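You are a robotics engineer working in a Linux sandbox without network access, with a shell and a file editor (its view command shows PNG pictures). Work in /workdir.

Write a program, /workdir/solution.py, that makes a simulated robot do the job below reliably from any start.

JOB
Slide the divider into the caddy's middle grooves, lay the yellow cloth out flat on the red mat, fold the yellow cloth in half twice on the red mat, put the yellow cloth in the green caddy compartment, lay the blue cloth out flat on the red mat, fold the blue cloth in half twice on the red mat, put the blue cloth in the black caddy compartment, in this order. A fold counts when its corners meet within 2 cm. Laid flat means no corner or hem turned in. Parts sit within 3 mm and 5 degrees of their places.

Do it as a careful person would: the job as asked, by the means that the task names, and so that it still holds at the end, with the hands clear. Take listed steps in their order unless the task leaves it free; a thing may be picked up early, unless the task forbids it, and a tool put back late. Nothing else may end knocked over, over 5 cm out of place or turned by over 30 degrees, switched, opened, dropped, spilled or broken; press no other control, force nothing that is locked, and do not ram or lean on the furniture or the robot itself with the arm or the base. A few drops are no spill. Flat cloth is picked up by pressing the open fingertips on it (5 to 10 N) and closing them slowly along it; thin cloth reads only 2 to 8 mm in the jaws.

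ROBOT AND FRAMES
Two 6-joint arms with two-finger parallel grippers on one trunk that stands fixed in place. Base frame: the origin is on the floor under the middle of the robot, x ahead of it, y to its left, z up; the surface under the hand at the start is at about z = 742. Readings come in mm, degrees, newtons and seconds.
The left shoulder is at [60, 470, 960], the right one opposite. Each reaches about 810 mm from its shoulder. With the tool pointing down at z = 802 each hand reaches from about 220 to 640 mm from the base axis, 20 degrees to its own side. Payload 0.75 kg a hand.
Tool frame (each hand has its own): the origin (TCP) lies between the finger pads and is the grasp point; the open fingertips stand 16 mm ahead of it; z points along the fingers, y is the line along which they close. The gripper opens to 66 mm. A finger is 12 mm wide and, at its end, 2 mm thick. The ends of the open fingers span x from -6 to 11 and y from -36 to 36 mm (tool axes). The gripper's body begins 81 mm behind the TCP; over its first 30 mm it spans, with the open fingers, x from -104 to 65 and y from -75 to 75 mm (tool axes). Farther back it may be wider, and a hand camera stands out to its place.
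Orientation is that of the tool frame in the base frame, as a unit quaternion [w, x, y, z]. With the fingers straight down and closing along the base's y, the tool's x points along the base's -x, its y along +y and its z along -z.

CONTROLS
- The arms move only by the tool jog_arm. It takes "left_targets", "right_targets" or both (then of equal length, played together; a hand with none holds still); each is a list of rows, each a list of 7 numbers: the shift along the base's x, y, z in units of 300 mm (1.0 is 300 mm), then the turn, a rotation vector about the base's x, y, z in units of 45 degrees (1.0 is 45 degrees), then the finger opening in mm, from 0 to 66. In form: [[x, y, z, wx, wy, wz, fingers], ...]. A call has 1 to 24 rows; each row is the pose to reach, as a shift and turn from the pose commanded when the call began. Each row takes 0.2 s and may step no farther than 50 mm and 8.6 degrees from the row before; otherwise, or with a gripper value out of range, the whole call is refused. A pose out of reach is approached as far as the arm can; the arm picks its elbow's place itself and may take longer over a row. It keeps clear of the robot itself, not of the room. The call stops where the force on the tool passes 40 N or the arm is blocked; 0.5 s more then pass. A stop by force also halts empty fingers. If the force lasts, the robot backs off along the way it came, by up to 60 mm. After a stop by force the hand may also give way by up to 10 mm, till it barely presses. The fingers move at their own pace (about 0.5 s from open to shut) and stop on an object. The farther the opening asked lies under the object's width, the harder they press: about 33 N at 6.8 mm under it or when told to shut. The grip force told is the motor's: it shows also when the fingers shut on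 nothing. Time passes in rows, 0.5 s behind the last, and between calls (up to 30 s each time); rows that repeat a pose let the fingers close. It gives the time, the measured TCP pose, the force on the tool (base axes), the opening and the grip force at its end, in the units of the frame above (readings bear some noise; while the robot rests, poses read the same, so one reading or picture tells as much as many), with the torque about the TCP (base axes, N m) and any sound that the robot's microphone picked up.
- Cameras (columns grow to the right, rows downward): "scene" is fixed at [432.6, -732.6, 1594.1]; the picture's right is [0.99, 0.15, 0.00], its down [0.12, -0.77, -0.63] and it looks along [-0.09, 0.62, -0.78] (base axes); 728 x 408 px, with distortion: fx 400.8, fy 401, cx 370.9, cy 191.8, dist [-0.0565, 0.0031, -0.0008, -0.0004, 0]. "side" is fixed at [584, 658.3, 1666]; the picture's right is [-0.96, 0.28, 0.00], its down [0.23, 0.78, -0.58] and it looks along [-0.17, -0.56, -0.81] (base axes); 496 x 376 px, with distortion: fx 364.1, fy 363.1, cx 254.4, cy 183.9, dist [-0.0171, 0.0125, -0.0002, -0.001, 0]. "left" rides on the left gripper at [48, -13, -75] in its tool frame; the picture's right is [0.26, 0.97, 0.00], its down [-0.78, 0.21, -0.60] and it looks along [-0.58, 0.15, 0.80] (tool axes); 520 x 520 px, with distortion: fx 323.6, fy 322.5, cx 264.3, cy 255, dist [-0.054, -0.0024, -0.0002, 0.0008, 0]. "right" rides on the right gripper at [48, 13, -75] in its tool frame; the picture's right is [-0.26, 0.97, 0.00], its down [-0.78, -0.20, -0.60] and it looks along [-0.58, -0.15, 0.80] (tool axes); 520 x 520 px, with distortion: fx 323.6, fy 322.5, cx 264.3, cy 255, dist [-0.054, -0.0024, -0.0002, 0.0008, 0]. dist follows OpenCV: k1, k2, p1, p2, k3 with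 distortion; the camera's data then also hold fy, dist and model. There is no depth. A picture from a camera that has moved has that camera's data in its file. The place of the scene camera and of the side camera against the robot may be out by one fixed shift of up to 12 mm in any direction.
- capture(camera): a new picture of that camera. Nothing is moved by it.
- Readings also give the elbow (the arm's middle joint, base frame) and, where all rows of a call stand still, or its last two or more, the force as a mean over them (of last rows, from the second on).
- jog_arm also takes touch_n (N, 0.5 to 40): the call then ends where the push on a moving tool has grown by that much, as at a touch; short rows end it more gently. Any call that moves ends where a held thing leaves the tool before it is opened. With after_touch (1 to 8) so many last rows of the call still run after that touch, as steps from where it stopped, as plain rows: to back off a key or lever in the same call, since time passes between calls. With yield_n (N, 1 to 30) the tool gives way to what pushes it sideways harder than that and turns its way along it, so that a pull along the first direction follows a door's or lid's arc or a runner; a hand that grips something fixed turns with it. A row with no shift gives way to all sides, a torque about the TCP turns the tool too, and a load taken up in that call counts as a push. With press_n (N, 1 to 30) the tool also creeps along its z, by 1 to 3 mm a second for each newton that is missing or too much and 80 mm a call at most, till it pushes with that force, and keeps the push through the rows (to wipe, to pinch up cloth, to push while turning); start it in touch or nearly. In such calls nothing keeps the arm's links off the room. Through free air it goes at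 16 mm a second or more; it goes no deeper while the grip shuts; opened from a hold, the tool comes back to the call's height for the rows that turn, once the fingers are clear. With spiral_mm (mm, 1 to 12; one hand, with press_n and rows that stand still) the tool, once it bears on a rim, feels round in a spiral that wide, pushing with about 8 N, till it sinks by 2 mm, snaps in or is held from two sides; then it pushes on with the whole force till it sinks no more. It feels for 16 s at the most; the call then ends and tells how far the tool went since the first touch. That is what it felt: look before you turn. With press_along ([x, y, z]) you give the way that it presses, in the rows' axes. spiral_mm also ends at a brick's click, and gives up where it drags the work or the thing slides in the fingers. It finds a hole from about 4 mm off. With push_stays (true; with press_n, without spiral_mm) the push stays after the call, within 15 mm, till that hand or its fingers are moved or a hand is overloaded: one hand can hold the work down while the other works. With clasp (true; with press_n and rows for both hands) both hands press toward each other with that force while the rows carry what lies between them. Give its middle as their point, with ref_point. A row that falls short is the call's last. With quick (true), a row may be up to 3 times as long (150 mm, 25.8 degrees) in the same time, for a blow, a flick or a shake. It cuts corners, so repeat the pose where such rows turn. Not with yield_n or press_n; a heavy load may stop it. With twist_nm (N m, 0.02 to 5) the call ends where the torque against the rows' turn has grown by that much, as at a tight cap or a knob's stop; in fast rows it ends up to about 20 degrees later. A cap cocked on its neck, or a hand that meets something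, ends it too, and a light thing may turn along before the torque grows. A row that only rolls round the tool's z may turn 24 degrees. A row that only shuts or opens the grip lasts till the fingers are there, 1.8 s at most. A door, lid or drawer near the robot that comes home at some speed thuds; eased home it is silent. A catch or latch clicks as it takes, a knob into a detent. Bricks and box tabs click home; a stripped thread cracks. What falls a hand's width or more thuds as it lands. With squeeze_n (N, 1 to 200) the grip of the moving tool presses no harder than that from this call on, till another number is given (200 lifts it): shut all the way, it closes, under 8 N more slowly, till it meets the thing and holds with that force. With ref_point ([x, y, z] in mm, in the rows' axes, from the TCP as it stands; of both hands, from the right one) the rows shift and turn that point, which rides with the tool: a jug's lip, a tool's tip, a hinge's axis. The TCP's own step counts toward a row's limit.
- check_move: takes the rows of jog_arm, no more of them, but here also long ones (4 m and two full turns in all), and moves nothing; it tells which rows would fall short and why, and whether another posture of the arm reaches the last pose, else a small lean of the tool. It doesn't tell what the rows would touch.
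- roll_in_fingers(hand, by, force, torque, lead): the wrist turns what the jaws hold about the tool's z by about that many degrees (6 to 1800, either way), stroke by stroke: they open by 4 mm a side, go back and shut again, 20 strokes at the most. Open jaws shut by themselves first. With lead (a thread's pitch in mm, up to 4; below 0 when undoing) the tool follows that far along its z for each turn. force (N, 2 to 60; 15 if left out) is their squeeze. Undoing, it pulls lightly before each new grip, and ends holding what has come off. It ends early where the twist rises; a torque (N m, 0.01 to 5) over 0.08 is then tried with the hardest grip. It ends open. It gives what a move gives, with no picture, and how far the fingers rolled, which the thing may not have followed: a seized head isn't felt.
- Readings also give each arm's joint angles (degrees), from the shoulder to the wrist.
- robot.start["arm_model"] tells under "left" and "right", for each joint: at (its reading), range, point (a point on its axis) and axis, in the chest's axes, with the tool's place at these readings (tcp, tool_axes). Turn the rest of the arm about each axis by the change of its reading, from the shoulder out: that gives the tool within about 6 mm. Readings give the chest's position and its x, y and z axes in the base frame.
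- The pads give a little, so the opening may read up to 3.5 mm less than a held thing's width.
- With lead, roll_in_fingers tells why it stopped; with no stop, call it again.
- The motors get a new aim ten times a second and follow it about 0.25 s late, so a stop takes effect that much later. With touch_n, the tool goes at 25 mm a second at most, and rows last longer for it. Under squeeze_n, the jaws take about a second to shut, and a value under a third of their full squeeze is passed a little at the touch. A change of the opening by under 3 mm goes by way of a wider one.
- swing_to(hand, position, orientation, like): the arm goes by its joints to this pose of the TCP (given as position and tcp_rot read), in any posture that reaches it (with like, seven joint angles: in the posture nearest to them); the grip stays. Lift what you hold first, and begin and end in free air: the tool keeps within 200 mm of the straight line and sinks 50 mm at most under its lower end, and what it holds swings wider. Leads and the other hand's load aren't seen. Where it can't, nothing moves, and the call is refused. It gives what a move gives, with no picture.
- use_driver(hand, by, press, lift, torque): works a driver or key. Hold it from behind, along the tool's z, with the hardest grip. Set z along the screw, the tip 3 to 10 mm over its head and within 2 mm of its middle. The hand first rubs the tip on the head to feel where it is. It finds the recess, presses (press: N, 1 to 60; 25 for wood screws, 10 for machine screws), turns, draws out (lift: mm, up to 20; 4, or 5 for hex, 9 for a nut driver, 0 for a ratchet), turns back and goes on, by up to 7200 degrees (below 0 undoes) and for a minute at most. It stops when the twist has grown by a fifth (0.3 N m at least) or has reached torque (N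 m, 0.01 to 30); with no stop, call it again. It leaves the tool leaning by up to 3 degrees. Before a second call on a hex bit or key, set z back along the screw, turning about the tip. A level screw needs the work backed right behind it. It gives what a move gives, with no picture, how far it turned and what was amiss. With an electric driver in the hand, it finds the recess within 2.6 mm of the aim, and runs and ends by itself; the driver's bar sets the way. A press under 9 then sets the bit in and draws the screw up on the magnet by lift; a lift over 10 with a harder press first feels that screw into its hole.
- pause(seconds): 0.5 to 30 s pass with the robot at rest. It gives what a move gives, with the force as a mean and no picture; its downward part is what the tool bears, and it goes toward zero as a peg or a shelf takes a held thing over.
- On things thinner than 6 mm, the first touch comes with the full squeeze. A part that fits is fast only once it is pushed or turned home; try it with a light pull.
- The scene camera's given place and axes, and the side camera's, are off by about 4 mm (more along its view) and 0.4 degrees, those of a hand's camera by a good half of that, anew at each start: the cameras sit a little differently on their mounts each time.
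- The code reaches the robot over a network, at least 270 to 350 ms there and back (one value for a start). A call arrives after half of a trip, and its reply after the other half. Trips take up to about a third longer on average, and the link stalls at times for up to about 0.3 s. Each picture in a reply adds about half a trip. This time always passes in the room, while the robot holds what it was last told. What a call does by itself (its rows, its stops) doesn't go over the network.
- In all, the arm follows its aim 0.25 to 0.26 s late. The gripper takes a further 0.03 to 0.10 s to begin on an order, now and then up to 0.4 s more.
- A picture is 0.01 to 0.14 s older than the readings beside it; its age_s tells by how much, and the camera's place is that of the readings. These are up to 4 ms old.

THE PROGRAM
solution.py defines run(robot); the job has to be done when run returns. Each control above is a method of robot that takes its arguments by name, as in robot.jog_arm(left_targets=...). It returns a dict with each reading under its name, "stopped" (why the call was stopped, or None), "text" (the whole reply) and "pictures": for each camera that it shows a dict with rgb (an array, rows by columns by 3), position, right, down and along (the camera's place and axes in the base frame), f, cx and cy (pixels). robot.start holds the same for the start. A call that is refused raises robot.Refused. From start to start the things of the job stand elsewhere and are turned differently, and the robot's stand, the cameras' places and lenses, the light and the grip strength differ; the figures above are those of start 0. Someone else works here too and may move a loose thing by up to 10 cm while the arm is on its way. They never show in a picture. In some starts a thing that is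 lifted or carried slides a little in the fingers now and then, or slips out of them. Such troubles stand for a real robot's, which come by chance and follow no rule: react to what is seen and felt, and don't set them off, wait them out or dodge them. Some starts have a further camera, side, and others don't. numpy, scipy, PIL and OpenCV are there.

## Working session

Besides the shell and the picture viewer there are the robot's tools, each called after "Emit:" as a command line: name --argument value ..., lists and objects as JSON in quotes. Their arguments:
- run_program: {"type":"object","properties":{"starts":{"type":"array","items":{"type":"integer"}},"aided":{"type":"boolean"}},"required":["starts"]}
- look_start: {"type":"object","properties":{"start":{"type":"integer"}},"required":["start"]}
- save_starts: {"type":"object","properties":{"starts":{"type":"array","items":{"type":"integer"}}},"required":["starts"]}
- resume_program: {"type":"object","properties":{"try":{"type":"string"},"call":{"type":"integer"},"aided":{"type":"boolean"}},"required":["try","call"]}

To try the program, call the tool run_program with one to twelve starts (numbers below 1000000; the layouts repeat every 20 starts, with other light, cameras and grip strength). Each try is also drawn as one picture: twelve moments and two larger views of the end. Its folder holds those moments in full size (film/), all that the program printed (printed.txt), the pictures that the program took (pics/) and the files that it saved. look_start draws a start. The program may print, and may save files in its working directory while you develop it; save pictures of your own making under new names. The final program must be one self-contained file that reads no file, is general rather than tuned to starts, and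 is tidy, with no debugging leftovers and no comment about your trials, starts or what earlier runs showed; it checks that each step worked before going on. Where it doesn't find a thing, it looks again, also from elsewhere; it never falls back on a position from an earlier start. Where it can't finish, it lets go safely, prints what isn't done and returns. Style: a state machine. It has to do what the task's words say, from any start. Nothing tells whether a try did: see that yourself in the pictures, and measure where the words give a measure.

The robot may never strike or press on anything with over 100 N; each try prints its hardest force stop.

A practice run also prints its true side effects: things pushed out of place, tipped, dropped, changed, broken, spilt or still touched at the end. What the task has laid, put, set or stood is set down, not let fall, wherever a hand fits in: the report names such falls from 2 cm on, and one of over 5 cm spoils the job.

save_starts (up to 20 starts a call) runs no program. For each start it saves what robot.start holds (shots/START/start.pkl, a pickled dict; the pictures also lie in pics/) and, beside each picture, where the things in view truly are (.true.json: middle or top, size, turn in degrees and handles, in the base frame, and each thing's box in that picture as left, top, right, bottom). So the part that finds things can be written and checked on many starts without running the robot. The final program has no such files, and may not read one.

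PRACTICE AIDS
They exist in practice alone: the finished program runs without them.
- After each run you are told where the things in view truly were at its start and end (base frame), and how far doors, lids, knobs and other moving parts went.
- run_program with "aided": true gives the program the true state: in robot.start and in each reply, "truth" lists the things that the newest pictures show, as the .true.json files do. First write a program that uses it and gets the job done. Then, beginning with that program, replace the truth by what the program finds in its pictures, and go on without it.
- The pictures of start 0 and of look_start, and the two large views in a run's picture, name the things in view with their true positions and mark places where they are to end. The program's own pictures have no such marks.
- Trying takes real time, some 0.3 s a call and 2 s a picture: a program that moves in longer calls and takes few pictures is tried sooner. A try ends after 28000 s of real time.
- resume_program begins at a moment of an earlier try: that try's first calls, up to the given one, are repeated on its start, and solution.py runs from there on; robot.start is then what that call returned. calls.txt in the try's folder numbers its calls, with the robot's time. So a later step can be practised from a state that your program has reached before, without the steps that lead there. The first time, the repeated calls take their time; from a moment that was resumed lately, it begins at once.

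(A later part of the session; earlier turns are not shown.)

```bash
cd /workdir; cat src/c_arm.py src/d1_cloth_sight.py
```

```text
# ---------------------------------------------------------------- arms

FINGER_PARTS = np.array([[(x, y, z) for z, xs, ys in part for x in xs for y in ys] for part in (
    ((17, (-8, 9), (-1.5, 4)), (-50, (-18, 24), (-1, 30))), ((-32, (-15, 21), (8, 60)), (-62, (-20, 26), (0, 60))))])


class Pose:
    """A hand's place, its heading about the vertical, the lean of its fingers and their opening."""

    def __init__(self, position, yaw, lean=(0.0, 0.0), grip=None):
        self.position = np.array(position, float)
        self.yaw = float(yaw)
        self.lean = np.array(lean, float)
        self.grip = grip

    @classmethod
    def of(cls, position, matrix, near_yaw):
        fingers = matrix[:, 2]
        lean = unit(fingers[:2]) * math.degrees(math.acos(np.clip(-fingers[2], -1, 1)))
        upright = turn([-lean[1], lean[0], 0]) @ matrix
        return cls(position, near_yaw + wrap(heading(-upright[:2, 0]) - near_yaw), lean)

    @property
    def matrix(self):
        return tool(self.yaw, length(self.lean), heading(self.lean))

    @property
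    def tip(self):
        return self.position + self.matrix @ FINGERTIP

    def but(self, position=None, yaw=None, lean=None, grip=None, by=(0, 0, 0)):
        return Pose((self.position if position is None else position) + np.asarray(by, float),
                    self.yaw if yaw is None else yaw, self.lean if lean is None else lean,
                    self.grip if grip is None else grip)

    def with_tip_at(self, tip):
        return self.but(by=np.asarray(tip, float) - self.tip)

    def blend(self, other, share):
        return Pose(self.position + share * (other.position - self.position),
                    self.yaw + share * (other.yaw - self.yaw), self.lean + share * (other.lean - self.lean),
                    self.grip + share * (other.grip - self.grip))


class Arm:
    """One arm's geometry, and a model of how far its readings lie from the truth.

    The model holds six joint offsets, a shift of the base and the hand camera's seat. It is learnt
    from the edges of the mat in the hand camera's pictures.
    """

    SPAN = 588.0
    PRIOR = np.r_[1.0, 0.5, 0.6, 2.5, 1.6, 2.2, 10.0, 10.0, 2.0, 2.6, 1.5, 2.6, 0.2, 0.2, 0.1]
    BALLS = np.array([[0, 50, -98, 33], [0, -50, -98, 33], [-80, 0, -85, 33], [-40, 0, -110, 25], [45, 0, -88, 27],
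                      [0, 0, -105, 40], [0, 0, -150, 42], [0, 25, -50, 25], [0, -25, -50, 25], [0, 0, -5, 30]])
    SLACK = np.diag([0.4, 0.4, 0.4, 0.05, 0.05, 0.05]) ** 2

    def __init__(self, hand, start):
        model = start["arm_model"][hand]
        points = np.array(model["point"], float)
        self.hand = hand
        self.shoulder = points[1] + start["chest position"]
        self.upper = length(points[3] - points[1])
        self.fore = length(points[5] - points[3])
        self.wrist_to_tcp = length(np.array(model["tcp"]) - points[5])
        self.grip = OPEN
        self.information = np.diag(self.PRIOR ** -2.0)
        self.evidence = np.zeros(len(self.PRIOR))
        self.errors = np.zeros(len(self.PRIOR))

    def radial(self, position):
        return heading(np.asarray(position)[:2] - self.shoulder[:2])

    def within_turn(self, position, yaw):
        """The heading nearest to this one that the wrist reaches there without going round."""
        radial = self.radial(position)
        return float(np.clip(yaw, radial - 165, radial + 165))

    def elbow_for(self, wrists):
        """Where the elbow stands, upward, for wrists at these places."""
        way = wrists - self.shoulder
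        flat = np.linalg.norm(way[..., :2], axis=-1, keepdims=True)
        span = np.clip(np.linalg.norm(way, axis=-1, keepdims=True), 50, self.upper + self.fore - 1)
        rise = (np.arctan2(way[..., 2:], flat)
                + np.arccos((self.upper ** 2 + span ** 2 - self.fore ** 2) / (2 * self.upper * span)))
        return self.shoulder + self.upper * (np.cos(rise) * way * [1, 1, 0] / flat + np.sin(rise) * UP)

    def bulk(self, pose):
        """Middles and radii of balls that fill the gripper and the forearm."""
        matrix = pose.matrix
        wrist = pose.position - self.wrist_to_tcp * matrix[:, 2]
        forearm = np.linspace(wrist, self.elbow_for(wrist), 7)
        return np.vstack([pose.position + self.BALLS[:, :3] @ matrix.T, forearm]), np.r_[self.BALLS[:, 3], [48] * 7]

    def joint_axes(self, pose):
        fingers = pose.matrix[:, 2]
        wrist = pose.position - self.wrist_to_tcp * fingers
        elbow = self.elbow_for(wrist)
        across = unit(np.cross(UP, wrist - self.shoulder))
        forearm = unit(wrist - elbow)
        return [(UP, self.shoulder), (across, self.shoulder), (across, elbow),
                (forearm, wrist), (unit(np.cross(forearm, fingers)), wrist), (fingers, wrist)]

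    def least_lean(self, read, way, most):
        """How much farther a pose has to lean that way for the arm to reach it, or None."""
        extra = np.arange(0, most, 1.0)
        leans = np.radians(read.lean + extra[:, None] * way)
        sizes = np.linalg.norm(leans, axis=1, keepdims=True) + 1e-9
        fingers = np.c_[leans / sizes * np.sin(sizes), -np.cos(sizes)]
        wrists = read.tip - (self.wrist_to_tcp + FINGERTIP[2]) * fingers
        elbows = self.elbow_for(wrists)
        forearms = (wrists - elbows) / self.fore
        across = np.cross(UP, unit(read.tip - self.shoulder))
        fits = ((np.linalg.norm(wrists - self.shoulder, axis=1) < self.SPAN)
                & (elbows[:, 2] > self.shoulder[2] + 0.22 * self.upper)
                & (np.cross(forearms, fingers) @ across > 0.17) & ((forearms * fingers).sum(axis=1) > -0.5))
        return float(extra[fits.argmax()]) if fits.any() else None

    def within_reach(self, read):
        out = toward(self.radial(read.tip))
        extra = self.least_lean(read, out, 95)
        return read.but(lean=read.lean + extra * out).with_tip_at(read.tip) if extra else read

    def leaning(self, tip, yaw, level=False, least=0.0, grip=None):
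        """The most upright pose with the fingertips there, or None; if level, both are at one height."""
        out = toward(self.radial(tip))
        way = toward(yaw) * np.sign(toward(yaw) @ out + 1e-9) if level else out
        pose = Pose(tip, yaw, least * way, grip).with_tip_at(tip)
        extra = self.least_lean(self.read_of(pose), way, 38 - least if level else 95)
        return None if extra is None else pose.but(lean=(least + extra + min(extra, 2)) * way).with_tip_at(tip)

    def aiming(self, target, yaw, tilt, distance):
        """A pose whose camera has a point clear of the fingers, on a line of sight so far off the vertical."""
        pose = Pose(target, yaw, (tilt - 13) * toward(yaw), OPEN)
        sight = at(math.sin(math.radians(tilt)) * toward(yaw), -math.cos(math.radians(tilt)))
        return pose.but(by=-distance * sight - pose.matrix @ [48, 0, -75])

    def error_terms(self, pose, camera=None):
        """How each of the model's numbers shifts and turns the tool, or else its camera, about the TCP."""
        terms = np.zeros((6, len(self.PRIOR)))
        for k, (axis, point) in enumerate(self.joint_axes(pose)):
            terms[:, k] = np.r_[np.radians(np.cross(axis, pose.position - point)), axis]
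        terms[:3, 6:9] = np.eye(3)
        if camera is not None:
            terms[:3, 9:12] = pose.matrix
            for k, axis in enumerate(pose.matrix.T):
                terms[:, 12 + k] = np.r_[np.radians(np.cross(axis, pose.position - camera)), axis]
        return terms

    def _moved(self, pose, sign):
        error = sign * self.error_terms(pose) @ self.errors
        return Pose.of(pose.position + error[:3], turn(error[3:]) @ pose.matrix, pose.yaw).but(grip=pose.grip)

    def true_of(self, read):
        return self._moved(read, 1)

    def read_of(self, true):
        return self._moved(true, -1)

    def learn(self, view, read, mat):
        fit = fit_to_mat(view, mat, read.position, 20.0, 6.0)
        if fit is None:
            return False
        terms = self.error_terms(read, view.position)
        noise = 0.2 * fit[1] + self.SLACK
        surprise = fit[0] - terms @ self.errors
        spread = noise + terms @ np.linalg.solve(self.information, terms.T)
        if surprise @ np.linalg.solve(spread, surprise) > 60:
            return False
        self.information += terms.T @ np.linalg.solve(noise, terms)
        self.evidence += terms.T @ np.linalg.solve(noise, fit[0])
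        self.errors = np.linalg.solve(self.information, self.evidence)
        return True

    def place_camera(self, view, read):
        error = self.error_terms(read, view.position) @ self.errors
        view.correct(error[:3], turn(error[3:]), read.position)


class Rig:
    """The robot: moves given as true poses, and pictures with true camera poses."""

    def __init__(self, robot):
        self.robot = robot
        self.reading = robot.start
        self.arms = {hand: Arm(hand, robot.start) for hand in HANDS}
        self.fixed = {name: None for name in ("scene", "side") if name in robot.start["pictures"]}
        self.casts = {}

    def read(self, hand):
        w, x, y, z = self.reading[hand + "_tcp_rot"]
        position = np.array(self.reading[hand + "_position"], float)
        pose = Pose.of(position, Rotation.from_quat([x, y, z, w]).as_matrix(), self.arms[hand].radial(position))
        return pose.but(grip=self.arms[hand].grip)

    def pose(self, hand):
        return self.arms[hand].true_of(self.read(hand))

    def opening(self, hand):
        return float(self.reading[hand + "_opening"])

    def clearance(self, poses):
        """The gap between the two grippers and forearms; a hand with no pose given stays as it is."""
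        (left, left_radii), (right, right_radii) = (self.arms[hand].bulk(poses.get(hand) or self.pose(hand))
                                                    for hand in HANDS)
        return float((np.linalg.norm(left[:, None] - right, axis=2) - left_radii[:, None] - right_radii).min())

    def way_aside(self, hand):
        """The way that takes a hand up and out to its own side."""
        now = self.pose(hand)
        return [now.but(by=UP * max(0, 900 - now.position[2])), Pose([350, SIDE[hand] * 400, 1050], -SIDE[hand] * 45)]

    def park(self, hand):
        return self.move({hand: self.way_aside(hand)})

    def untangle(self, hand):
        """Swing an arm whose wrist has flipped over back to its usual posture."""
        joints = self.reading[hand + "_joint angles"]
        if abs(joints[4]) < 100 and joints[5] > -5:
            return
        self.move({hand: self.pose(hand).but(by=80 * UP)})
        x, y, z, w = Rotation.from_matrix(tool(-SIDE[hand] * 45)).as_quat()
        self.reading = self.robot.swing_to(hand=hand, position=[380.0, SIDE[hand] * 300, 1020.0],
                                           orientation=[w, x, y, z], like=[28, 0, 0, 100, 0, 80, -17])

    def picture(self, camera):
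        view = View(self.robot.capture(camera=camera)["pictures"][camera], self.casts.get(camera))
        self.casts[camera] = view.cast
        return view

    def look(self, camera, learn_from=None):
        view = self.picture(camera)
        if camera in HANDS:
            if learn_from is not None:
                self.arms[camera].learn(view, self.read(camera), learn_from)
            self.arms[camera].place_camera(view, self.read(camera))
            pose = self.pose(camera)
            for part in FINGER_PARTS + [0, self.opening(camera) / 2, 0]:
                for side in (1, -1):
                    view.blank_out(pose.position + part * [1, side, 1] @ pose.matrix.T)
        elif self.fixed[camera] is not None:
            view.correct(self.fixed[camera][:3], turn(self.fixed[camera][3:]), view.position)
        return view

    def calibrate(self, mat):
        """Learn from the mat's edges where the hands and all the cameras truly are."""
        for x, y, z, yaw, lean in ((-150, 170, 900, -35, 0), (-40, 200, 880, -70, 24), (170, 210, 900, -135, 0),
                                   (50, 220, 960, -105, 0), (-110, 200, 1064, -62, 0)):
            self.move({hand: self.arms[hand].leaning(at(mat.world([x, y * side]), z), yaw * side, least=lean, grip=OPEN)
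                       for hand, side in SIDE.items()})
            for hand in HANDS:
                self.look(hand, mat)
        for camera in self.fixed:
            view = self.picture(camera)
            fit = fit_to_mat(view, mat, view.position, 12.0, 0.5)
            self.fixed[camera] = fit and fit[0]

    def jog(self, rows, **options):
        """Play rows of poses as they are to be read, as shifts from the present readings."""
        targets = {}
        for hand, poses in rows.items():
            now = self.read(hand)
            targets[hand + "_targets"] = [
                [*map(float, (pose.position - now.position) / 300),
                 *map(float, turn_vector(pose.matrix @ now.matrix.T) / 45), float(np.clip(pose.grip, 0, OPEN))]
                for pose in poses]
        try:
            self.reading = self.robot.jog_arm(**targets, **options)
        except self.robot.Refused as refusal:
            return str(refusal)
        for hand, poses in rows.items():
            self.arms[hand].grip = poses[-1].grip
        return self.reading["stopped"]

    def pause(self, seconds):
        self.reading = self.robot.pause(seconds=seconds)

    def rows_along(self, ways, step):
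        """Rows that take the hands together through their true poses, leaning where the reach asks for it."""
        rows = [{hand: self.read(hand) for hand in ways}]
        for k in range(max(map(len, ways.values()))):
            goals = {}
            for hand, way in ways.items():
                goal = self.arms[hand].read_of(way[min(k, len(way) - 1)])
                radial = self.arms[hand].radial(goal.position)
                goals[hand] = goal.but(yaw=radial + wrap(goal.yaw - radial),
                                       grip=rows[-1][hand].grip if goal.grip is None else goal.grip)
            for row in steps_between(rows[-1], goals, step, 7.0):
                row = {hand: self.arms[hand].within_reach(pose) for hand, pose in row.items()}
                rows += steps_between(rows[-1], row, 48.0, 8.0)
        return rows[1:]

    def move(self, ways, step=44.0, rest=0, **options):
        """Take the hands through their true poses. Gives why they stopped short, or None."""
        rows = self.rows_along({hand: way if isinstance(way, list) else [way] for hand, way in ways.items()}, step)
        gap = min(self.clearance({hand: self.arms[hand].true_of(pose) for hand, pose in row.items()}) for row in rows)
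        idle = [hand for hand in HANDS if hand not in ways and self.arms[hand].grip > 0]
        if idle and gap < min(40, self.clearance({}) - 3):
            self.park(idle[0])
        elif gap < min(-12, self.clearance({}) - 3):
            return "the other arm is in the way"
        rows += rows[-1:] * rest
        for _ in range(len(rows) // 20 + 4):
            now = {hand: self.read(hand) for hand in ways}
            now = {hand: pose.but(yaw=rows[0][hand].yaw + wrap(pose.yaw - rows[0][hand].yaw))
                   for hand, pose in now.items()}
            rows = steps_between(now, rows[0], 49.0, 8.2) + rows[1:]
            stopped = self.jog({hand: [row[hand] for row in rows[:24]] for hand in ways}, **options)
            cut = re.search(r"in row (\d+).*left the tool|out of reach.*?row (\d+)", self.reading["text"])
            if stopped and "left the tool" not in stopped:
                return stopped
            if cut and stopped and any(rows[0][hand].grip == rows[-1][hand].grip == 0 and not self.holds(hand)
                                       for hand in ways):
                return stopped
            rows = rows[int(cut.group(1) or cut.group(2)) if cut else 24:]
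            if not rows:
                return None
        return "out of reach"

    def holds(self, hand):
        return self.arms[hand].grip == 0 and self.opening(hand) > 0.6 and self.squeeze(hand) > 1.0

    def squeeze(self, hand):
        return float(self.reading[hand + "_gripper_force"])


def steps_between(starts, goals, step, twist):
    """Even steps of the hands from one set of poses to another."""
    count = 1
    for hand, start in starts.items():
        goal = goals[hand]
        turned = math.hypot(goal.yaw - start.yaw, length(goal.lean - start.lean))
        turned *= 1 + max(length(start.lean), length(goal.lean)) / 300
        count = max(count, math.ceil(length(goal.position - start.position) / step), math.ceil(turned / twist))
    return [{hand: start.blend(goals[hand], k / count) for hand, start in starts.items()} for k in range(1, count + 1)]


# ---------------------------------------------------------------- the cloth as seen from above

class Chart:
    """Where a cloth lies, from several views, on a grid of millimetres in the mat's frame."""

    LOW = np.array([-270, -222])
    HIGH = np.array([330, 520])

    def __init__(self, mat, colour, views, z=MAT_Z + 1.5):
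        self.mat = mat
        local = np.stack(np.meshgrid(*map(np.arange, self.LOW, self.HIGH), indexing="ij"), axis=-1)
        points = np.concatenate([mat.world(local), np.full((*local.shape[:2], 1), z)], axis=-1)
        on_mat = (np.abs(local) < MAT_HALF - 2).all(axis=-1)
        cloth_votes, bare_votes = np.zeros((2, *on_mat.shape))
        for view in views:
            seen = view.colours_at(points)
            cloth = self.cloth_in(seen, colour)
            other = seen.is_blue() if colour == "yellow" else seen.is_yellow()
            bare = ~cloth & (seen.is_mat() | other | (seen.is_table() & ~on_mat))
            weight = view.sharpness_at(points)
            cloth_votes += weight * cloth
            bare_votes += weight * bare
        self.bare = bare_votes * 1.5 > cloth_votes
        self.mask = ndimage.binary_fill_holes(largest_part(morph(cloth_votes > bare_votes * 1.5, cv2.MORPH_OPEN, 2)))
        self.area = int(self.mask.sum())
        self.middle = mat.world(np.argwhere(self.mask).mean(axis=0) + self.LOW) if self.area else None

    @staticmethod
    def cloth_in(seen, colour):
        if colour == "yellow":
            core = morph(seen.is_yellow(), cv2.MORPH_OPEN, 2)
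            return morph(core, cv2.MORPH_DILATE, 4) & (seen.blue < -0.55) & (seen.bright > 25)
        core = morph(morph(seen.is_blue(), cv2.MORPH_OPEN, 2), cv2.MORPH_CLOSE, 11) & ~seen.is_mat()
        rim = morph(core, cv2.MORPH_DILATE, 4) & morph(seen.is_mat(), cv2.MORPH_DILATE, 6)
        return core | (rim & (seen.red < 0.28) & (seen.bright > 50))

    def cells(self, xy):
        return np.moveaxis(self.mat.local(xy) - self.LOW, -1, 0)

    def covers(self, xy):
        return ndimage.map_coordinates(self.mask, self.cells(np.atleast_2d(xy)), order=0)

    def is_bare(self, xy):
        return ndimage.map_coordinates(self.bare, self.cells(np.atleast_2d(xy)), order=0)

    def has_left(self, earlier):
        """Whether the cloth has gone from where an earlier chart showed it."""
        return (morph(earlier.mask, cv2.MORPH_ERODE, 15) & self.bare).sum() > 1200

    def outline(self):
        """Points a millimetre apart, anticlockwise, and whether bare ground is seen next to each."""
        contour = max(cv2.findContours(self.mask.astype(np.uint8), cv2.RETR_EXTERNAL, cv2.CHAIN_APPROX_NONE)[0], key=len)
        points = self.mat.world(contour[:, 0, ::-1] + self.LOW)
        if cv2.contourArea(points.astype(np.float32), oriented=True) < 0:
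            points = points[::-1]
        points = ndimage.gaussian_filter1d(points, 1.5, axis=0, mode="wrap")
        points = np.vstack([points, points[:1]])
        run = np.r_[0, np.cumsum(np.linalg.norm(np.diff(points, axis=0), axis=1))]
        points = np.column_stack([np.interp(np.arange(run[-1]), run, points[:, k]) for k in (0, 1)])
        along = np.roll(points, -3, axis=0) - np.roll(points, 3, axis=0)
        outward = along[:, ::-1] * [1, -1] / np.linalg.norm(along, axis=1, keepdims=True)
        return points + 0.5 * outward, self.is_bare(points + 6 * outward)

    def corners(self, reach=38):
        """The outline's corners, judged by so many millimetres of it on either side."""
        points, free = self.outline()
        arm = round(0.57 * reach)
        ahead, behind = np.roll(points, -arm, axis=0) - points, points - np.roll(points, arm, axis=0)
        bend = wrap(np.degrees(np.arctan2(ahead[:, 1], ahead[:, 0]) - np.arctan2(behind[:, 1], behind[:, 0])))
        peaks = np.nonzero((bend > 35) & (bend == ndimage.maximum_filter1d(bend, 2 * arm + 1, mode="wrap")))[0]
        return [Corner(np.roll(points, -k, axis=0), np.roll(free, -k), reach) for k in peaks]


def fit_line(points):
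    middle = points.mean(axis=0)
    way = np.linalg.svd(points - middle, full_matrices=False)[2][0]
    way = way * np.sign(way @ (points[-1] - points[0]))
    return middle, way, float(np.std((points - middle) @ left_of(way)))


def meeting(point, way, other_point, other_way):
    return point + way * ((other_point - point) @ left_of(other_way)) / (way @ left_of(other_way) + 1e-9)


class Corner:
    """A point of the outline with the two edges that leave it; the cloth lies to the left of the first."""

    def __init__(self, points, free, reach):
        self.reach = reach
        sides = points, np.roll(points[::-1], 1, axis=0)
        lines = [fit_line(side[3 + reach // 16:reach]) for side in sides]
        self.edges = [line[1] for line in lines]
        self.angle = (heading(self.edges[1]) - heading(self.edges[0])) % 360
        crossing = meeting(*lines[0][:2], *lines[1][:2])
        self.bluntness = length(crossing - points[0]) + lines[0][2] + lines[1][2]
        self.tip = crossing if length(crossing - points[0]) < 7 else points[0]
        self.inward = toward(heading(self.edges[0]) + self.angle / 2)
        self.free = float(np.r_[free[:reach], free[-reach:]].mean())
        self.runs = [self.straight_run(side) for side in sides]

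    @staticmethod
    def straight_run(side):
        """The farthest point to which the outline keeps near a straight line."""
        end = 30
        for k in range(35, min(len(side) // 2, 420), 5):
            if np.abs((side[:k] - side[0]) @ left_of(unit(side[k] - side[0]))).max() > 4 + 0.025 * k:
                break
            end = k
        return side[end]

    @property
    def doubt(self):
        """Near zero for a true corner of the cloth that lies flat."""
        return abs(self.angle - 90) / 20 + self.bluntness / 4 + 4 * (1 - self.free)


class Quad:
    """The four-sided figure nearest to a cloth's outline; side k runs anticlockwise from corner k."""

    def __init__(self, chart):
        points, free = chart.outline()
        box = cv2.boxPoints(cv2.minAreaRect(points.astype(np.float32))).astype(float)
        if cv2.contourArea(box.astype(np.float32), oriented=True) < 0:
            box = box[::-1]
        lines = [self.side_near(points, start, end) for start, end in zip(box, np.roll(box, -1, axis=0))]
        corners = np.array([meeting(*lines[k - 1], *lines[k]) for k in range(4)])
        self.corners = np.roll(corners, -int(np.argmin(corners[:, 0] + np.roll(corners[:, 0], -1))), axis=0)
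        self.edges = np.roll(self.corners, -1, axis=0) - self.corners
        self.sides = np.linalg.norm(self.edges, axis=1)
        self.middles = self.corners + self.edges / 2
        self.missing = np.linalg.norm(points - self.corners[:, None], axis=2).min(axis=1)
        depths = [(points - corner) @ left_of(unit(edge)) for corner, edge in zip(self.corners, self.edges)]
        self.ragged = float(np.abs(np.min(depths, axis=0)).max())
        between = np.linalg.norm(points - self.corners[:, None], axis=2).min(axis=0) > 35
        self.wavy = float(np.abs(np.min(depths, axis=0))[between].max(initial=0))
        self.free = float(free.mean())

    @staticmethod
    def side_near(points, start, end):
        way = unit(end - start)
        share, depth = (points - start) @ way / length(end - start), (points - start) @ left_of(way)
        near = (np.abs(share - 0.5) < 0.42) & (depth < min(0.4 * depth.max(), 0.4 * length(end - start)))
        return fit_line(points[near])[:2] if near.sum() > 10 else (start, way)


class Folded:
    """A folded cloth's four tips, numbered like a Quad's corners, and the middles of its edges."""

    def __init__(self, chart):
        points, free = chart.outline()
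        (x, y), self.size, angle = cv2.minAreaRect(points.astype(np.float32))
        ways = [toward(wrap(angle, 90) + 135 + 90 * k) for k in range(4)]
        places = [int(np.argmax(points @ way)) for way in ways]
        self.tips = points[places]
        self.sides = np.linalg.norm(np.roll(self.tips, -1, axis=0) - self.tips, axis=1)
        self.middles, self.inwards, self.bulges = [], [], []
        for start, end in zip(places, np.roll(places, -1)):
            edge = np.roll(points, -start, axis=0)[:(end - start) % len(points) + 1]
            along = unit(edge[-1] - edge[0])
            self.middles.append(edge[np.argmin(np.abs((edge - (edge[0] + edge[-1]) / 2) @ along))])
            self.inwards.append(left_of(along))
            self.bulges.append(float(np.abs((edge - edge[0]) @ left_of(along)).max()))
        self.free = float(free.mean())
```

```bash
cd /workdir; cat src/a_geometry.py src/b_view.py; cat dev/hook.py dev/e24.py dev/build.sh dev/mk_hems.py
```

```text
import math
import re

import cv2
import numpy as np
from scipy import ndimage, optimize
from scipy.spatial.transform import Rotation

HANDS = ("left", "right")
SIDE = {"left": 1.0, "right": -1.0}
OTHER = {"left": "right", "right": "left"}
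UP = np.array([0.0, 0.0, 1.0])

TABLE_Z = 740.0
MAT_Z = 742.0
MAT_HALF = np.array([210.0, 200.0])
FINGERTIP = np.array([2.0, 0.0, 16.0])
OPEN = 66.0


# ---------------------------------------------------------------- geometry

def unit(v):
    v = np.asarray(v, float)
    return v / (np.linalg.norm(v) + 1e-12)


def length(v):
    return float(np.linalg.norm(v))


def wrap(degrees, period=360.0):
    return (degrees + period / 2) % period - period / 2


def heading(v):
    return math.degrees(math.atan2(v[1], v[0]))


def toward(degrees):
    return np.array([math.cos(math.radians(degrees)), math.sin(math.radians(degrees))])


def left_of(v):
    return np.array([-v[1], v[0]])


def at(xy, z):
    return np.array([xy[0], xy[1], z], float)


def turn(vector):
    """Rotation matrix of a rotation vector in degrees."""
    return cv2.Rodrigues(np.radians(np.asarray(vector, float)))[0]


def turn_vector(matrix):
    return np.degrees(cv2.Rodrigues(np.ascontiguousarray(matrix))[0].ravel())


def tool(yaw=0.0, lean=0.0, lean_to=None):
    """Fingers down, the camera looking toward yaw, the fingertips leaning toward lean_to."""
    way = toward(yaw if lean_to is None else lean_to)
    return turn([lean * way[1], -lean * way[0], 0]) @ turn([0, 0, yaw]) @ np.diag([-1.0, 1.0, -1.0])


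class Frame:
    """A place and a heading on the table."""

    def __init__(self, origin, yaw):
        self.origin = np.array(origin[:2], float)
        self.yaw = float(yaw)
        self.axes = np.array([toward(yaw), toward(yaw + 90)])

    def world(self, local):
        return self.origin + np.asarray(local, float) @ self.axes

    def local(self, world):
        return (np.asarray(world, float)[..., :2] - self.origin) @ self.axes.T

    def points(self, local):
        local = np.atleast_2d(np.asarray(local, float))
        return np.c_[self.world(local[:, :2]), local[:, 2]]


# ---------------------------------------------------------------- pictures

def disc(radius):
    return cv2.getStructuringElement(cv2.MORPH_ELLIPSE, (2 * radius + 1, 2 * radius + 1))


def morph(mask, operation, radius):
    return cv2.morphologyEx(mask.astype(np.uint8), operation, disc(radius)) > 0


def largest_part(mask):
    labels, count = ndimage.label(mask)
    return labels == 1 + np.bincount(labels.ravel())[1:].argmax() if count else mask


class Colours:
    """Log ratios of red and of blue to green, and the brightness."""

    def __init__(self, red, blue, bright):
        self.red, self.blue, self.bright = red, blue, bright

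    def is_mat(self):
        return (self.red > 0.42) & (self.blue > -0.26) & (self.blue < 0.2) & (self.bright > 38)

    def is_shaded_mat(self):
        return (self.red > 0.58) & (self.blue > -0.42) & (self.blue < 0.12)

    def is_table(self):
        return (np.abs(self.red) < 0.16) & (np.abs(self.blue) < 0.14) & (self.bright > 72)

    def is_yellow(self):
        return (self.blue < -0.8) & (self.red < 0.55) & (self.red > 0.05) & (self.bright > 35)

    def is_blue(self):
        return (self.blue > 0.13) & (self.red < -0.08) & (self.bright > 34)

    def is_green(self):
        return (self.red < -0.17) & (self.blue < -0.1) & (self.bright > 35)

    def is_brown(self, low, high):
        """Whether the hue lies in a range, on a scale from red at 0 to yellow at 1."""
        red, blue = np.exp(self.red), np.exp(self.blue)
        hue = (1 - blue) / np.maximum(red - blue, 1e-3)
        return (hue > low) & (hue < high) & (self.red - self.blue > 0.3) & (self.bright > 30)


class View(Colours):
    """A picture, its camera's pose, and its colours freed of the camera's cast."""

    MAT_TINT = np.array([0.70, -0.04])

    def __init__(self, picture, cast=None):
        self.rgb = np.asarray(picture["rgb"]).astype(np.float32)
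        self.height, self.width = self.rgb.shape[:2]
        self.position = np.array(picture["position"], float)
        axes = np.array([picture["right"], picture["down"], picture["along"]], float)
        self.axes = Rotation.from_matrix(axes).as_matrix()
        self.focal = np.array([picture["f"], picture.get("fy", picture["f"])], float)
        self.centre = np.array([picture["cx"], picture["cy"]], float)
        self.dist = np.array(picture.get("dist", np.zeros(5)), float)
        smooth = cv2.GaussianBlur(self.rgb, (0, 0), 0.8) + 2.0
        tint = np.log(smooth[..., [0, 2]] / smooth[..., [1]])
        mat = (tint[..., 0] > 0.48) & (np.abs(tint[..., 1] + 0.12) < 0.22) & (smooth[..., 0] > 60)
        self.cast = np.median(tint[mat], axis=0) - self.MAT_TINT if cast is None and mat.sum() > 3000 else cast
        tint -= (0.03, -0.08) if self.cast is None else self.cast
        super().__init__(tint[..., 0], tint[..., 1], smooth.max(axis=2))
        self.clear = np.pad(np.ones((self.height - 6, self.width - 6), np.uint8), 3)

    def project(self, points):
        local = (np.atleast_2d(points) - self.position) @ self.axes.T
        depth = np.maximum(local[:, 2], 1.0)
        x, y = local[:, 0] / depth, local[:, 1] / depth
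        k1, k2, p1, p2, k3 = self.dist
        r2 = np.minimum(x * x + y * y, 3.0)
        radial = 1 + r2 * (k1 + r2 * (k2 + r2 * k3))
        u = x * radial + 2 * p1 * x * y + p2 * (r2 + 2 * x * x)
        v = y * radial + p1 * (r2 + 2 * y * y) + 2 * p2 * x * y
        pixels = np.c_[u, v] * self.focal + self.centre
        pixels[(local[:, 2] < 1.0) | (r2 >= 3.0)] = -1e4
        return pixels

    def local_rays(self, pixels):
        matrix = np.array([[self.focal[0], 0, self.centre[0]], [0, self.focal[1], self.centre[1]], [0, 0, 1]])
        flat = cv2.undistortPoints(np.asarray(pixels, float).reshape(-1, 1, 2), matrix, self.dist).reshape(-1, 2)
        return np.c_[flat, np.ones(len(flat))]

    def on_plane(self, pixels, z):
        rays = self.local_rays(pixels) @ self.axes
        reach = (z - self.position[2]) / np.minimum(rays[:, 2], -1e-3)
        return self.position[:2] + rays[:, :2] * reach[:, None]

    def inside(self, pixels, margin=0):
        return ((pixels >= margin) & (pixels <= [self.width - 1 - margin, self.height - 1 - margin])).all(axis=-1)

    def sample(self, image, pixels):
        pixels = np.asarray(pixels, float)
        return ndimage.map_coordinates(image, [pixels[..., 1], pixels[..., 0]], order=1, mode="nearest")

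    def correct(self, shift, turned, pivot):
        """Move the camera with a rigid motion about a pivot."""
        self.position = pivot + shift + turned @ (self.position - pivot)
        self.axes = self.axes @ turned.T

    def colours_at(self, points):
        """The colours seen at a grid of points, black where the picture does not show them."""
        pixels = self.project(points.reshape(-1, 3)).astype(np.float32).reshape(*points.shape[:2], 2)
        return Colours(*(cv2.remap(layer.astype(np.float32), pixels, None, cv2.INTER_LINEAR)
                         for layer in (self.red, self.blue, self.bright * self.clear)))

    def blank_out(self, points):
        """Disregard the part of the picture that a convex body with these corners covers."""
        local = (points - self.position) @ self.axes.T
        pixels = local[:, :2] / np.maximum(local[:, 2:], 3) * self.focal + self.centre
        cv2.fillConvexPoly(self.clear, cv2.convexHull(np.clip(pixels, -3000, 3000).astype(np.int32)), 0)

    def edge_offsets(self, pixels, outward):
        """How far outward from these pixels, to a fraction, one colour gives way to another."""
        steps = np.arange(-3.5, 3.6, 0.5)
        line = pixels[:, None] + steps[None, :, None] * outward[:, None]
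        colours = np.stack([self.sample(self.rgb[..., k], line) for k in range(3)], axis=-1)
        inner = colours[:, :2].mean(axis=1, keepdims=True)
        change = colours[:, -2:].mean(axis=1, keepdims=True) - inner
        share = ((colours - inner) * change).sum(axis=-1) / np.maximum((change ** 2).sum(axis=-1), 100)
        return steps[-1] + 0.25 - 0.5 * np.clip(share, 0, 1).sum(axis=1)

    def sharpness_at(self, points):
        """Pixels to the square millimetre of a level surface."""
        way = points - self.position
        distance = np.linalg.norm(way, axis=-1)
        return (self.focal[0] / distance) ** 2 * np.abs(way[..., 2]) / distance


def mat_border(view):
    """Pixels, to a fraction, where the mat ends and the bare table begins."""
    mask = cv2.morphologyEx(view.is_mat().astype(np.uint8), cv2.MORPH_OPEN, np.ones((3, 3), np.uint8))
    outlines, _ = cv2.findContours(mask, cv2.RETR_LIST, cv2.CHAIN_APPROX_NONE)
    outlines = [o[::2, 0] for o in outlines if len(o) > 40]
    if not outlines:
        return np.zeros((0, 2))
    pixels = np.vstack(outlines).astype(float)
    pixels = pixels[view.inside(pixels, 7)]
    soft = cv2.GaussianBlur(mask.astype(np.float32), (0, 0), 2.5)
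    outward = -np.c_[view.sample(cv2.Sobel(soft, cv2.CV_32F, 1, 0), pixels),
                     view.sample(cv2.Sobel(soft, cv2.CV_32F, 0, 1), pixels)]
    outward /= np.linalg.norm(outward, axis=1, keepdims=True) + 1e-9
    table = view.is_table().astype(np.float32)
    keep = (view.sample(table, pixels + 4 * outward) > 0.9) & (view.sample(table, pixels + 6 * outward) > 0.9)
    pixels, outward = pixels[keep], outward[keep]
    steps = np.arange(-3.5, 4.6, 0.5)
    green = view.sample(view.rgb[..., 1], pixels[:, None] + steps[None, :, None] * outward[:, None])
    inner, outer = green[:, :2].mean(axis=1, keepdims=True), green[:, -2:].mean(axis=1, keepdims=True)
    share = np.clip((green - inner) / np.maximum(outer - inner, 10), 0, 1)
    offset = steps[-1] + 0.25 - 0.5 * share.sum(axis=1)
    return pixels + offset[:, None] * outward


def mat_misfit(mat, position, rays):
    """Angles in degrees by which rays miss the nearest edge of the mat, and the edges' numbers."""
    camera = mat.local(position)
    misses, gaps = [], []
    for axis, sign in ((0, 1), (0, -1), (1, 1), (1, -1)):
        z = TABLE_Z if sign * camera[axis] > MAT_HALF[axis] else MAT_Z
        point = at(mat.origin + sign * MAT_HALF[axis] * mat.axes[axis], z)
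        normal = unit(np.cross(at(mat.axes[1 - axis], 0), point - position))
        spot = mat.local(position + rays * ((z - position[2]) / np.minimum(rays[:, 2], -1e-3))[:, None])
        misses.append(np.degrees(rays @ normal))
        gaps.append(np.hypot(spot[:, axis] - sign * MAT_HALF[axis],
                             np.maximum(np.abs(spot[:, 1 - axis]) - MAT_HALF[1 - axis], 0)))
    edge = np.argmin(gaps, axis=0)
    return np.array(misses)[edge, np.arange(len(rays))], edge


def fit_to_mat(view, mat, pivot, shift_sd, turn_sd):
    """The rigid motion that lays a camera's sight of the mat's edges onto the mat, with its covariance."""
    pixels = mat_border(view)
    if len(pixels) < 25:
        return None
    rays = view.local_rays(pixels) @ view.axes
    rays /= np.linalg.norm(rays, axis=1, keepdims=True)
    prior = 1 / np.r_[np.broadcast_to(shift_sd, 3), np.broadcast_to(turn_sd, 3)]

    def misses(x):
        turned = turn(x[3:])
        return mat_misfit(mat, pivot + x[:3] + turned @ (view.position - pivot), rays @ turned.T)[0]

    x = np.zeros(6)
    for scale in (4.0, 2.0, 1.0, 0.5, 0.25, 0.15, 0.15):
        miss = misses(x)
        weight = 1 / (1 + (miss / scale) ** 2) / max(scale, 0.3)
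        slope = np.column_stack([(misses(x + 1e-3 * step) - miss) / 1e-3 for step in np.eye(6)])
        slope[np.abs(slope).max(axis=1) > 5] = 0
        slope *= weight[:, None]
        information = slope.T @ slope + np.diag(prior ** 2)
        x -= np.linalg.solve(information, slope.T @ (miss * weight) + prior ** 2 * x)
    if np.mean(np.abs(misses(x)) < 0.3) < 0.5:
        return None
    return x, np.linalg.inv(information)


def find_mat(view):
    """The mat's middle and heading from a fixed camera's picture, or None."""
    labels, count = ndimage.label(ndimage.binary_opening(view.is_mat(), iterations=2))
    rows, columns = np.nonzero(labels)
    if len(rows) < 500:
        return None
    spots = view.on_plane(np.c_[columns, rows], MAT_Z)
    within_reach = (np.abs(spots - [450, 0]) < [400, 450]).all(axis=1)
    if within_reach.sum() < 500:
        return None
    largest = np.bincount(labels[rows, columns][within_reach]).argmax()
    spots = spots[labels[rows, columns] == largest]
    rays = view.local_rays(mat_border(view)) @ view.axes
    rays /= np.linalg.norm(rays, axis=1, keepdims=True)
    middle, _, angle = cv2.minAreaRect(spots.astype(np.float32))

    def fitted(x):
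        for scale in (1.5, 0.4):
            x = optimize.least_squares(lambda x: mat_misfit(Frame(x[:2], x[2]), view.position, rays)[0], x,
                                       loss="cauchy", f_scale=scale, x_scale=[3, 3, 1]).x
        return Frame(x[:2], x[2])

    def support(mat):
        miss, edge = mat_misfit(mat, view.position, rays)
        return np.bincount(edge[np.abs(miss) < 0.25], minlength=4)

    guesses = [[*(middle + 60 * np.array(shift)), yaw] for yaw in (0, wrap(angle, 90))
               for shift in ((0, 0), (1, 0), (-1, 0), (0, 1), (0, -1))]
    mat = max(map(fitted, guesses), key=lambda mat: support(mat).sum())
    return mat if (support(mat) >= 8).sum() >= 3 and support(mat).sum() > 0.7 * len(rays) else None


# ---- development hooks
import pickle, time, traceback, os, json, glob, sys
np.set_printoptions(suppress=True, precision=1, linewidth=170)
STATE = ['start']
def stack_tag():
    names = []; f = sys._getframe(1)
    while f:
        names.append(f.f_code.co_name); f = f.f_back
    skip = {'stack_tag', 'call', 'jog', 'move', 'look', 'picture', '_logged_look', '_logged_jog', '_logged_move', 'wrapped', 'work', 'run', 'experiment', '<module>', '<listcomp>', '<dictcomp>', 'snap', 'see_mat', 'take_along_hem', 'lay_by_near_hem', 'slide_by_side', '_run'}
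    names = names[:names.index('work')] if 'work' in names else names[:6]
    names = [n for n in names if n not in skip][::-1]
    return STATE[0] + ' ' + '.'.join(names[1:])
class Logged:
    def __init__(s, robot):
        s._r = robot; s.start = robot.start; s.Refused = robot.Refused; s.log = []; s.n = 0; s.t0 = time.time(); s.last = robot.start; s.tag = ''
    def __getattr__(s, name):
        f = getattr(s._r, name)
        def call(**kw):
            t = time.time()
            rep = f(**kw); s.n += 1; tag = stack_tag() + s.tag
            if name == 'capture':
                s.log.append(('cap', kw['camera'], dict(rep, reading=s.last, tag=tag, n=s.n)))
            else:
                if 'clock' in rep: s.last = rep
                s.log.append((name, kw, dict(rep, tag=tag, n=s.n, real=time.time() - t)))
            return rep
        return call
def say(*more):
    with open('trace.txt', 'a') as f: print(*more, file=f)
_jog = Rig.jog
def _logged_jog(rig, rows, **k):
    before = rig.reading['clock']; out = _jog(rig, rows, **k); r = rig.reading
    say('#%d %s t=%.1f n%d' % (rig.robot.n, stack_tag(), r['clock'], len(list(rows.values())[0])), (r['stopped'] or '')[:80], 'REACH' if 'out of reach' in r['text'] else '',
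        *['| %s tip%s aim%s yaw%.0f lean%s F%s o%.1f g%.0f' % (h[0], rig.pose(h).tip, rig.arms[h].true_of(rows[h][-1]).tip, rig.pose(h).yaw, rig.pose(h).lean.round(), np.array(r[h + '_contact_force']).round(), r[h + '_opening'], r[h + '_gripper_force']) for h in rows])
    return out
Rig.jog = _logged_jog
_move0 = Rig.move
def _logged_move(rig, *a, **k):
    out = _move0(rig, *a, **k)
    if out: say('   MOVE', stack_tag(), out[:200])
    return out
Rig.move = _logged_move
_look = Rig.look
def _logged_look(self, camera, *a, **k):
    v = _look(self, camera, *a, **k)
    p = self.robot.log[-1][2]['pictures'][camera]
    p['raw'] = {k: p[k] for k in ('position', 'right', 'down', 'along')}
    p['position'] = v.position; p['right'], p['down'], p['along'] = v.axes; p['cast'] = v.cast
    return v
Rig.look = _logged_look
def snap(rig, cams, tag):
    rig.robot.tag = ' ' + tag
    for c in cams: rig.look(c)
    rig.robot.tag = ''
def start_number(robot):
    return int(os.getcwd().split('start')[-1].split('_')[0])
def checkpoint(rig, name, **extra):
    pickle.dump(dict(arms={h: a.__dict__ for h, a in rig.arms.items()}, fixed=rig.fixed, casts=rig.casts, n=rig.robot.n, **extra), open('cp_%s.pkl' % name, 'wb'))
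def wrap_states(cls):
    for name in [n for n in cls.LIMITS if hasattr(cls, n)]:
        def make(name, f):
            def wrapped(self):
                STATE[0] = '%s:%s%d' % (getattr(self, 'colour', 'd')[0], name, self.visits[name])
                if self.rig.reading['clock'] > globals().get('CLOCK', 1e9) + (120 if re.search('hem|twice|check|stow|packet', name) else 80 if re.search('fold|comb|turn_out', name) or getattr(self, 'last', '') == 'corner' else 0):
                    say('== CLOCK'); self.visits[name] = 999; return name
                out = f(self); more = ''
                if name in ('inspect', 'check_once', 'check_twice', 'check_stowed') and self.chart is not None and self.chart.area > 3000:
                    q = Quad(self.chart)
                    more = '%dk %s m%.0f r%.0f' % (self.chart.area // 1000, q.sides.round().astype(int), q.missing.max(), q.ragged) + ('@%d' % q.missing.argmax() if self.chart.area > 83000 else '')
                    if name != 'inspect':
                        fo = Folded(self.chart); more = '%.1fk %s b%s' % (self.chart.area / 1000, fo.sides.round().astype(int), np.round(fo.bulges).astype(int))
                    say('   corners', q.corners.round().tolist(), 'free %.2f' % q.free)
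                say('==', STATE[0], '->', out, 't=%.0f real=%.0f' % (self.rig.reading['clock'], time.time() - self.rig.robot.t0), more, self.__dict__.pop('note', ''))
                return out
            return wrapped
        setattr(cls, name, make(name, getattr(cls, name)))
for _c in Machine.__subclasses__(): wrap_states(_c)
_cal = Rig.calibrate
def _logged_cal(rig, mat):
    _cal(rig, mat); say('calibrated', mat.origin, rig.arms['left'].errors, rig.arms['right'].errors, rig.fixed); checkpoint(rig, 'start', mat=mat.__dict__)
Rig.calibrate = _logged_cal
_run = globals().get('run')
def run(robot):
    robot = Logged(robot)
    try:
        (globals().get('experiment') or _run)(robot)
    except Exception:
        traceback.print_exc(file=open('trace.txt', 'a')); print(traceback.format_exc()[-600:])
    finally:
        for e in robot.log:
            if e[2].get('pictures'):
                e[2]['pictures'] = {c: dict(p, rgb=None, jpg=cv2.imencode('.jpg', np.ascontiguousarray(np.asarray(p['rgb'])[:, :, ::-1]), [cv2.IMWRITE_JPEG_QUALITY, 97, cv2.IMWRITE_JPEG_SAMPLING_FACTOR, cv2.IMWRITE_JPEG_SAMPLING_FACTOR_444])[1]) for c, p in e[2]['pictures'].items()}
        pickle.dump(robot.log, open('log.pkl', 'wb'))
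def closeups(job, spot, z, views, tag):
    rig = job.rig
    for yaw, tilt, dist in views:
        if not rig.move({'right': rig.arms['right'].aiming(at(spot, z), yaw, tilt, dist)}):
            snap(rig, ['right'], 'closeup %s %.0f %.0f %.0f' % (tag, spot[0], spot[1], z))
_check = ClothJob.check_twice
N = [0]
def check_twice(self):
    out = _check(self)
    if self.chart.area > 3000: closeups(self, Folded(self.chart).tips[1], 747, [(45, 40, 165)], 'twice')
    k = K // 2 + N[0]
    V.update(dict(zip(('bite', 'tilt', 'press'), [(36, 5, 7), (36, 2.5, 5), (27, 4, 3)][k % 3])), keep=(K // 2) % 2, skip=N[0] < 2 or K % 2)
    if N[0] >= 3 and K % 2: return 'peel'
    if out == 'peel' and N[0] and self.chart.area < 25000 and Folded(self.chart).sides.max() < 175: return 'take_packet'
    return out
ClothJob.check_twice = check_twice
_stow = ClothJob.stow
def stow(self):
    N[0] += 1
    if not V['skip']: return _stow(self)
    STATE[0] = '%s:relay%d' % (self.colour[0], N[0])
    rig = self.rig; now = rig.pose('right'); inward = toward(now.yaw + self.lies['right']); roll = V['keep'] * (now.lean @ left_of(inward))
    def st(x, h, tilt=0):
        tip = at(self.PACKET + [x, 0], MAT_Z + h); return Pose(tip, 180 - self.lies['right'], (-tilt, -roll), 0).with_tip_at(tip)
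    rig.move({'right': [st(40, 90), st(0, 190), st(-135, 175)]}, step=34, rest=3)
    rig.move({'right': [st(-135, 145), st(0, 70, 5), st(50, 24, 10), st(66, 14, 10)]}, step=22)
    let_go(rig, ['right'], 26, MAT_Z + 12, (8, 0))
    return 'check_twice'
ClothJob.stow = stow
_stowed = ClothJob.check_stowed
def check_stowed(self):
    out = _stowed(self)
    if self.chart.area > 3000: closeups(self, Folded(self.chart).tips[0], 752, [(-30, 5, 200)], 'stowed')
    return 'done' if out == 'fetch' else out
ClothJob.check_stowed = check_stowed
_fold = ClothJob.fold_once
def fold_once(self):
    V.update(shift=[0, 3][K // 3 % 2])
    if self.visits['peel']: return 'done'
    return _fold(self)
ClothJob.fold_once = fold_once
_pinch = pinch
def pinch(rig, poses, shifts=None, press=7):
    out = _pinch(rig, poses, shifts, press)
    say('PINCH', STATE[0], out, [(h, rig.opening(h), rig.squeeze(h), (rig.pose(h).tip - poses[h].tip).round(1).tolist()) for h in poses])
    if re.search('twice|packet', STATE[0]): snap(rig, list(poses), 'shut')
    return out
def experiment(robot):
    global CLOCK, K; CLOCK = 690; K = start_number(robot) % 12
    Job.STEPS = {k: Job.STEPS[k] for k in ('set_divider', 'stow_blue' if K >= 6 else 'stow_yellow')}
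    _run(robot)
ClothJob.LIMITS['peel'] = 1
#!/bin/bash
# build.sh [experiment.py ...]: concatenates src (and the hooks with an experiment) into solution.py
cd /workdir
if [ -n "$1" ]; then cat src/*.py dev/hook.py "$@" > solution.py; else cat src/*.py > solution.py; fi
python3 -m py_compile solution.py && date
import sys; sys.path.insert(0,'/workdir/dev')
from lib import *
import re, pickle, glob
# collect the packet views of a run into one pickle
out=[]
for run in sorted(glob.glob('/workdir/runs/%s_start*'%sys.argv[1])):
    C=caps(run); mat=mat_of(run)
    for t in dict.fromkeys(r['tag'].split()[0] for c,p,r in C if re.search('check_twice[123] .*closeup',r['tag'])):
        col='yellow' if t[0]=='y' else 'blue'
        es=[e for e in C if e[2]['tag'].startswith(t+' ')]
        ch=Chart(mat,col,[any_view(*e) for e in es if 'closeup' not in e[2]['tag']]); F=Folded(ch)
        if ch.area>18500: out.append(dict(name=run[-3:]+t[0]+t[-1],col=col,tips=F.tips,es=[(c,p,dict(tag=r['tag'],reading={k:v for k,v in r['reading'].items() if k!='pictures'})) for c,p,r in es if c=='right']))
pickle.dump(out,open('/tmp/hems%s.pkl'%sys.argv[1],'wb')); print(len(out))
```

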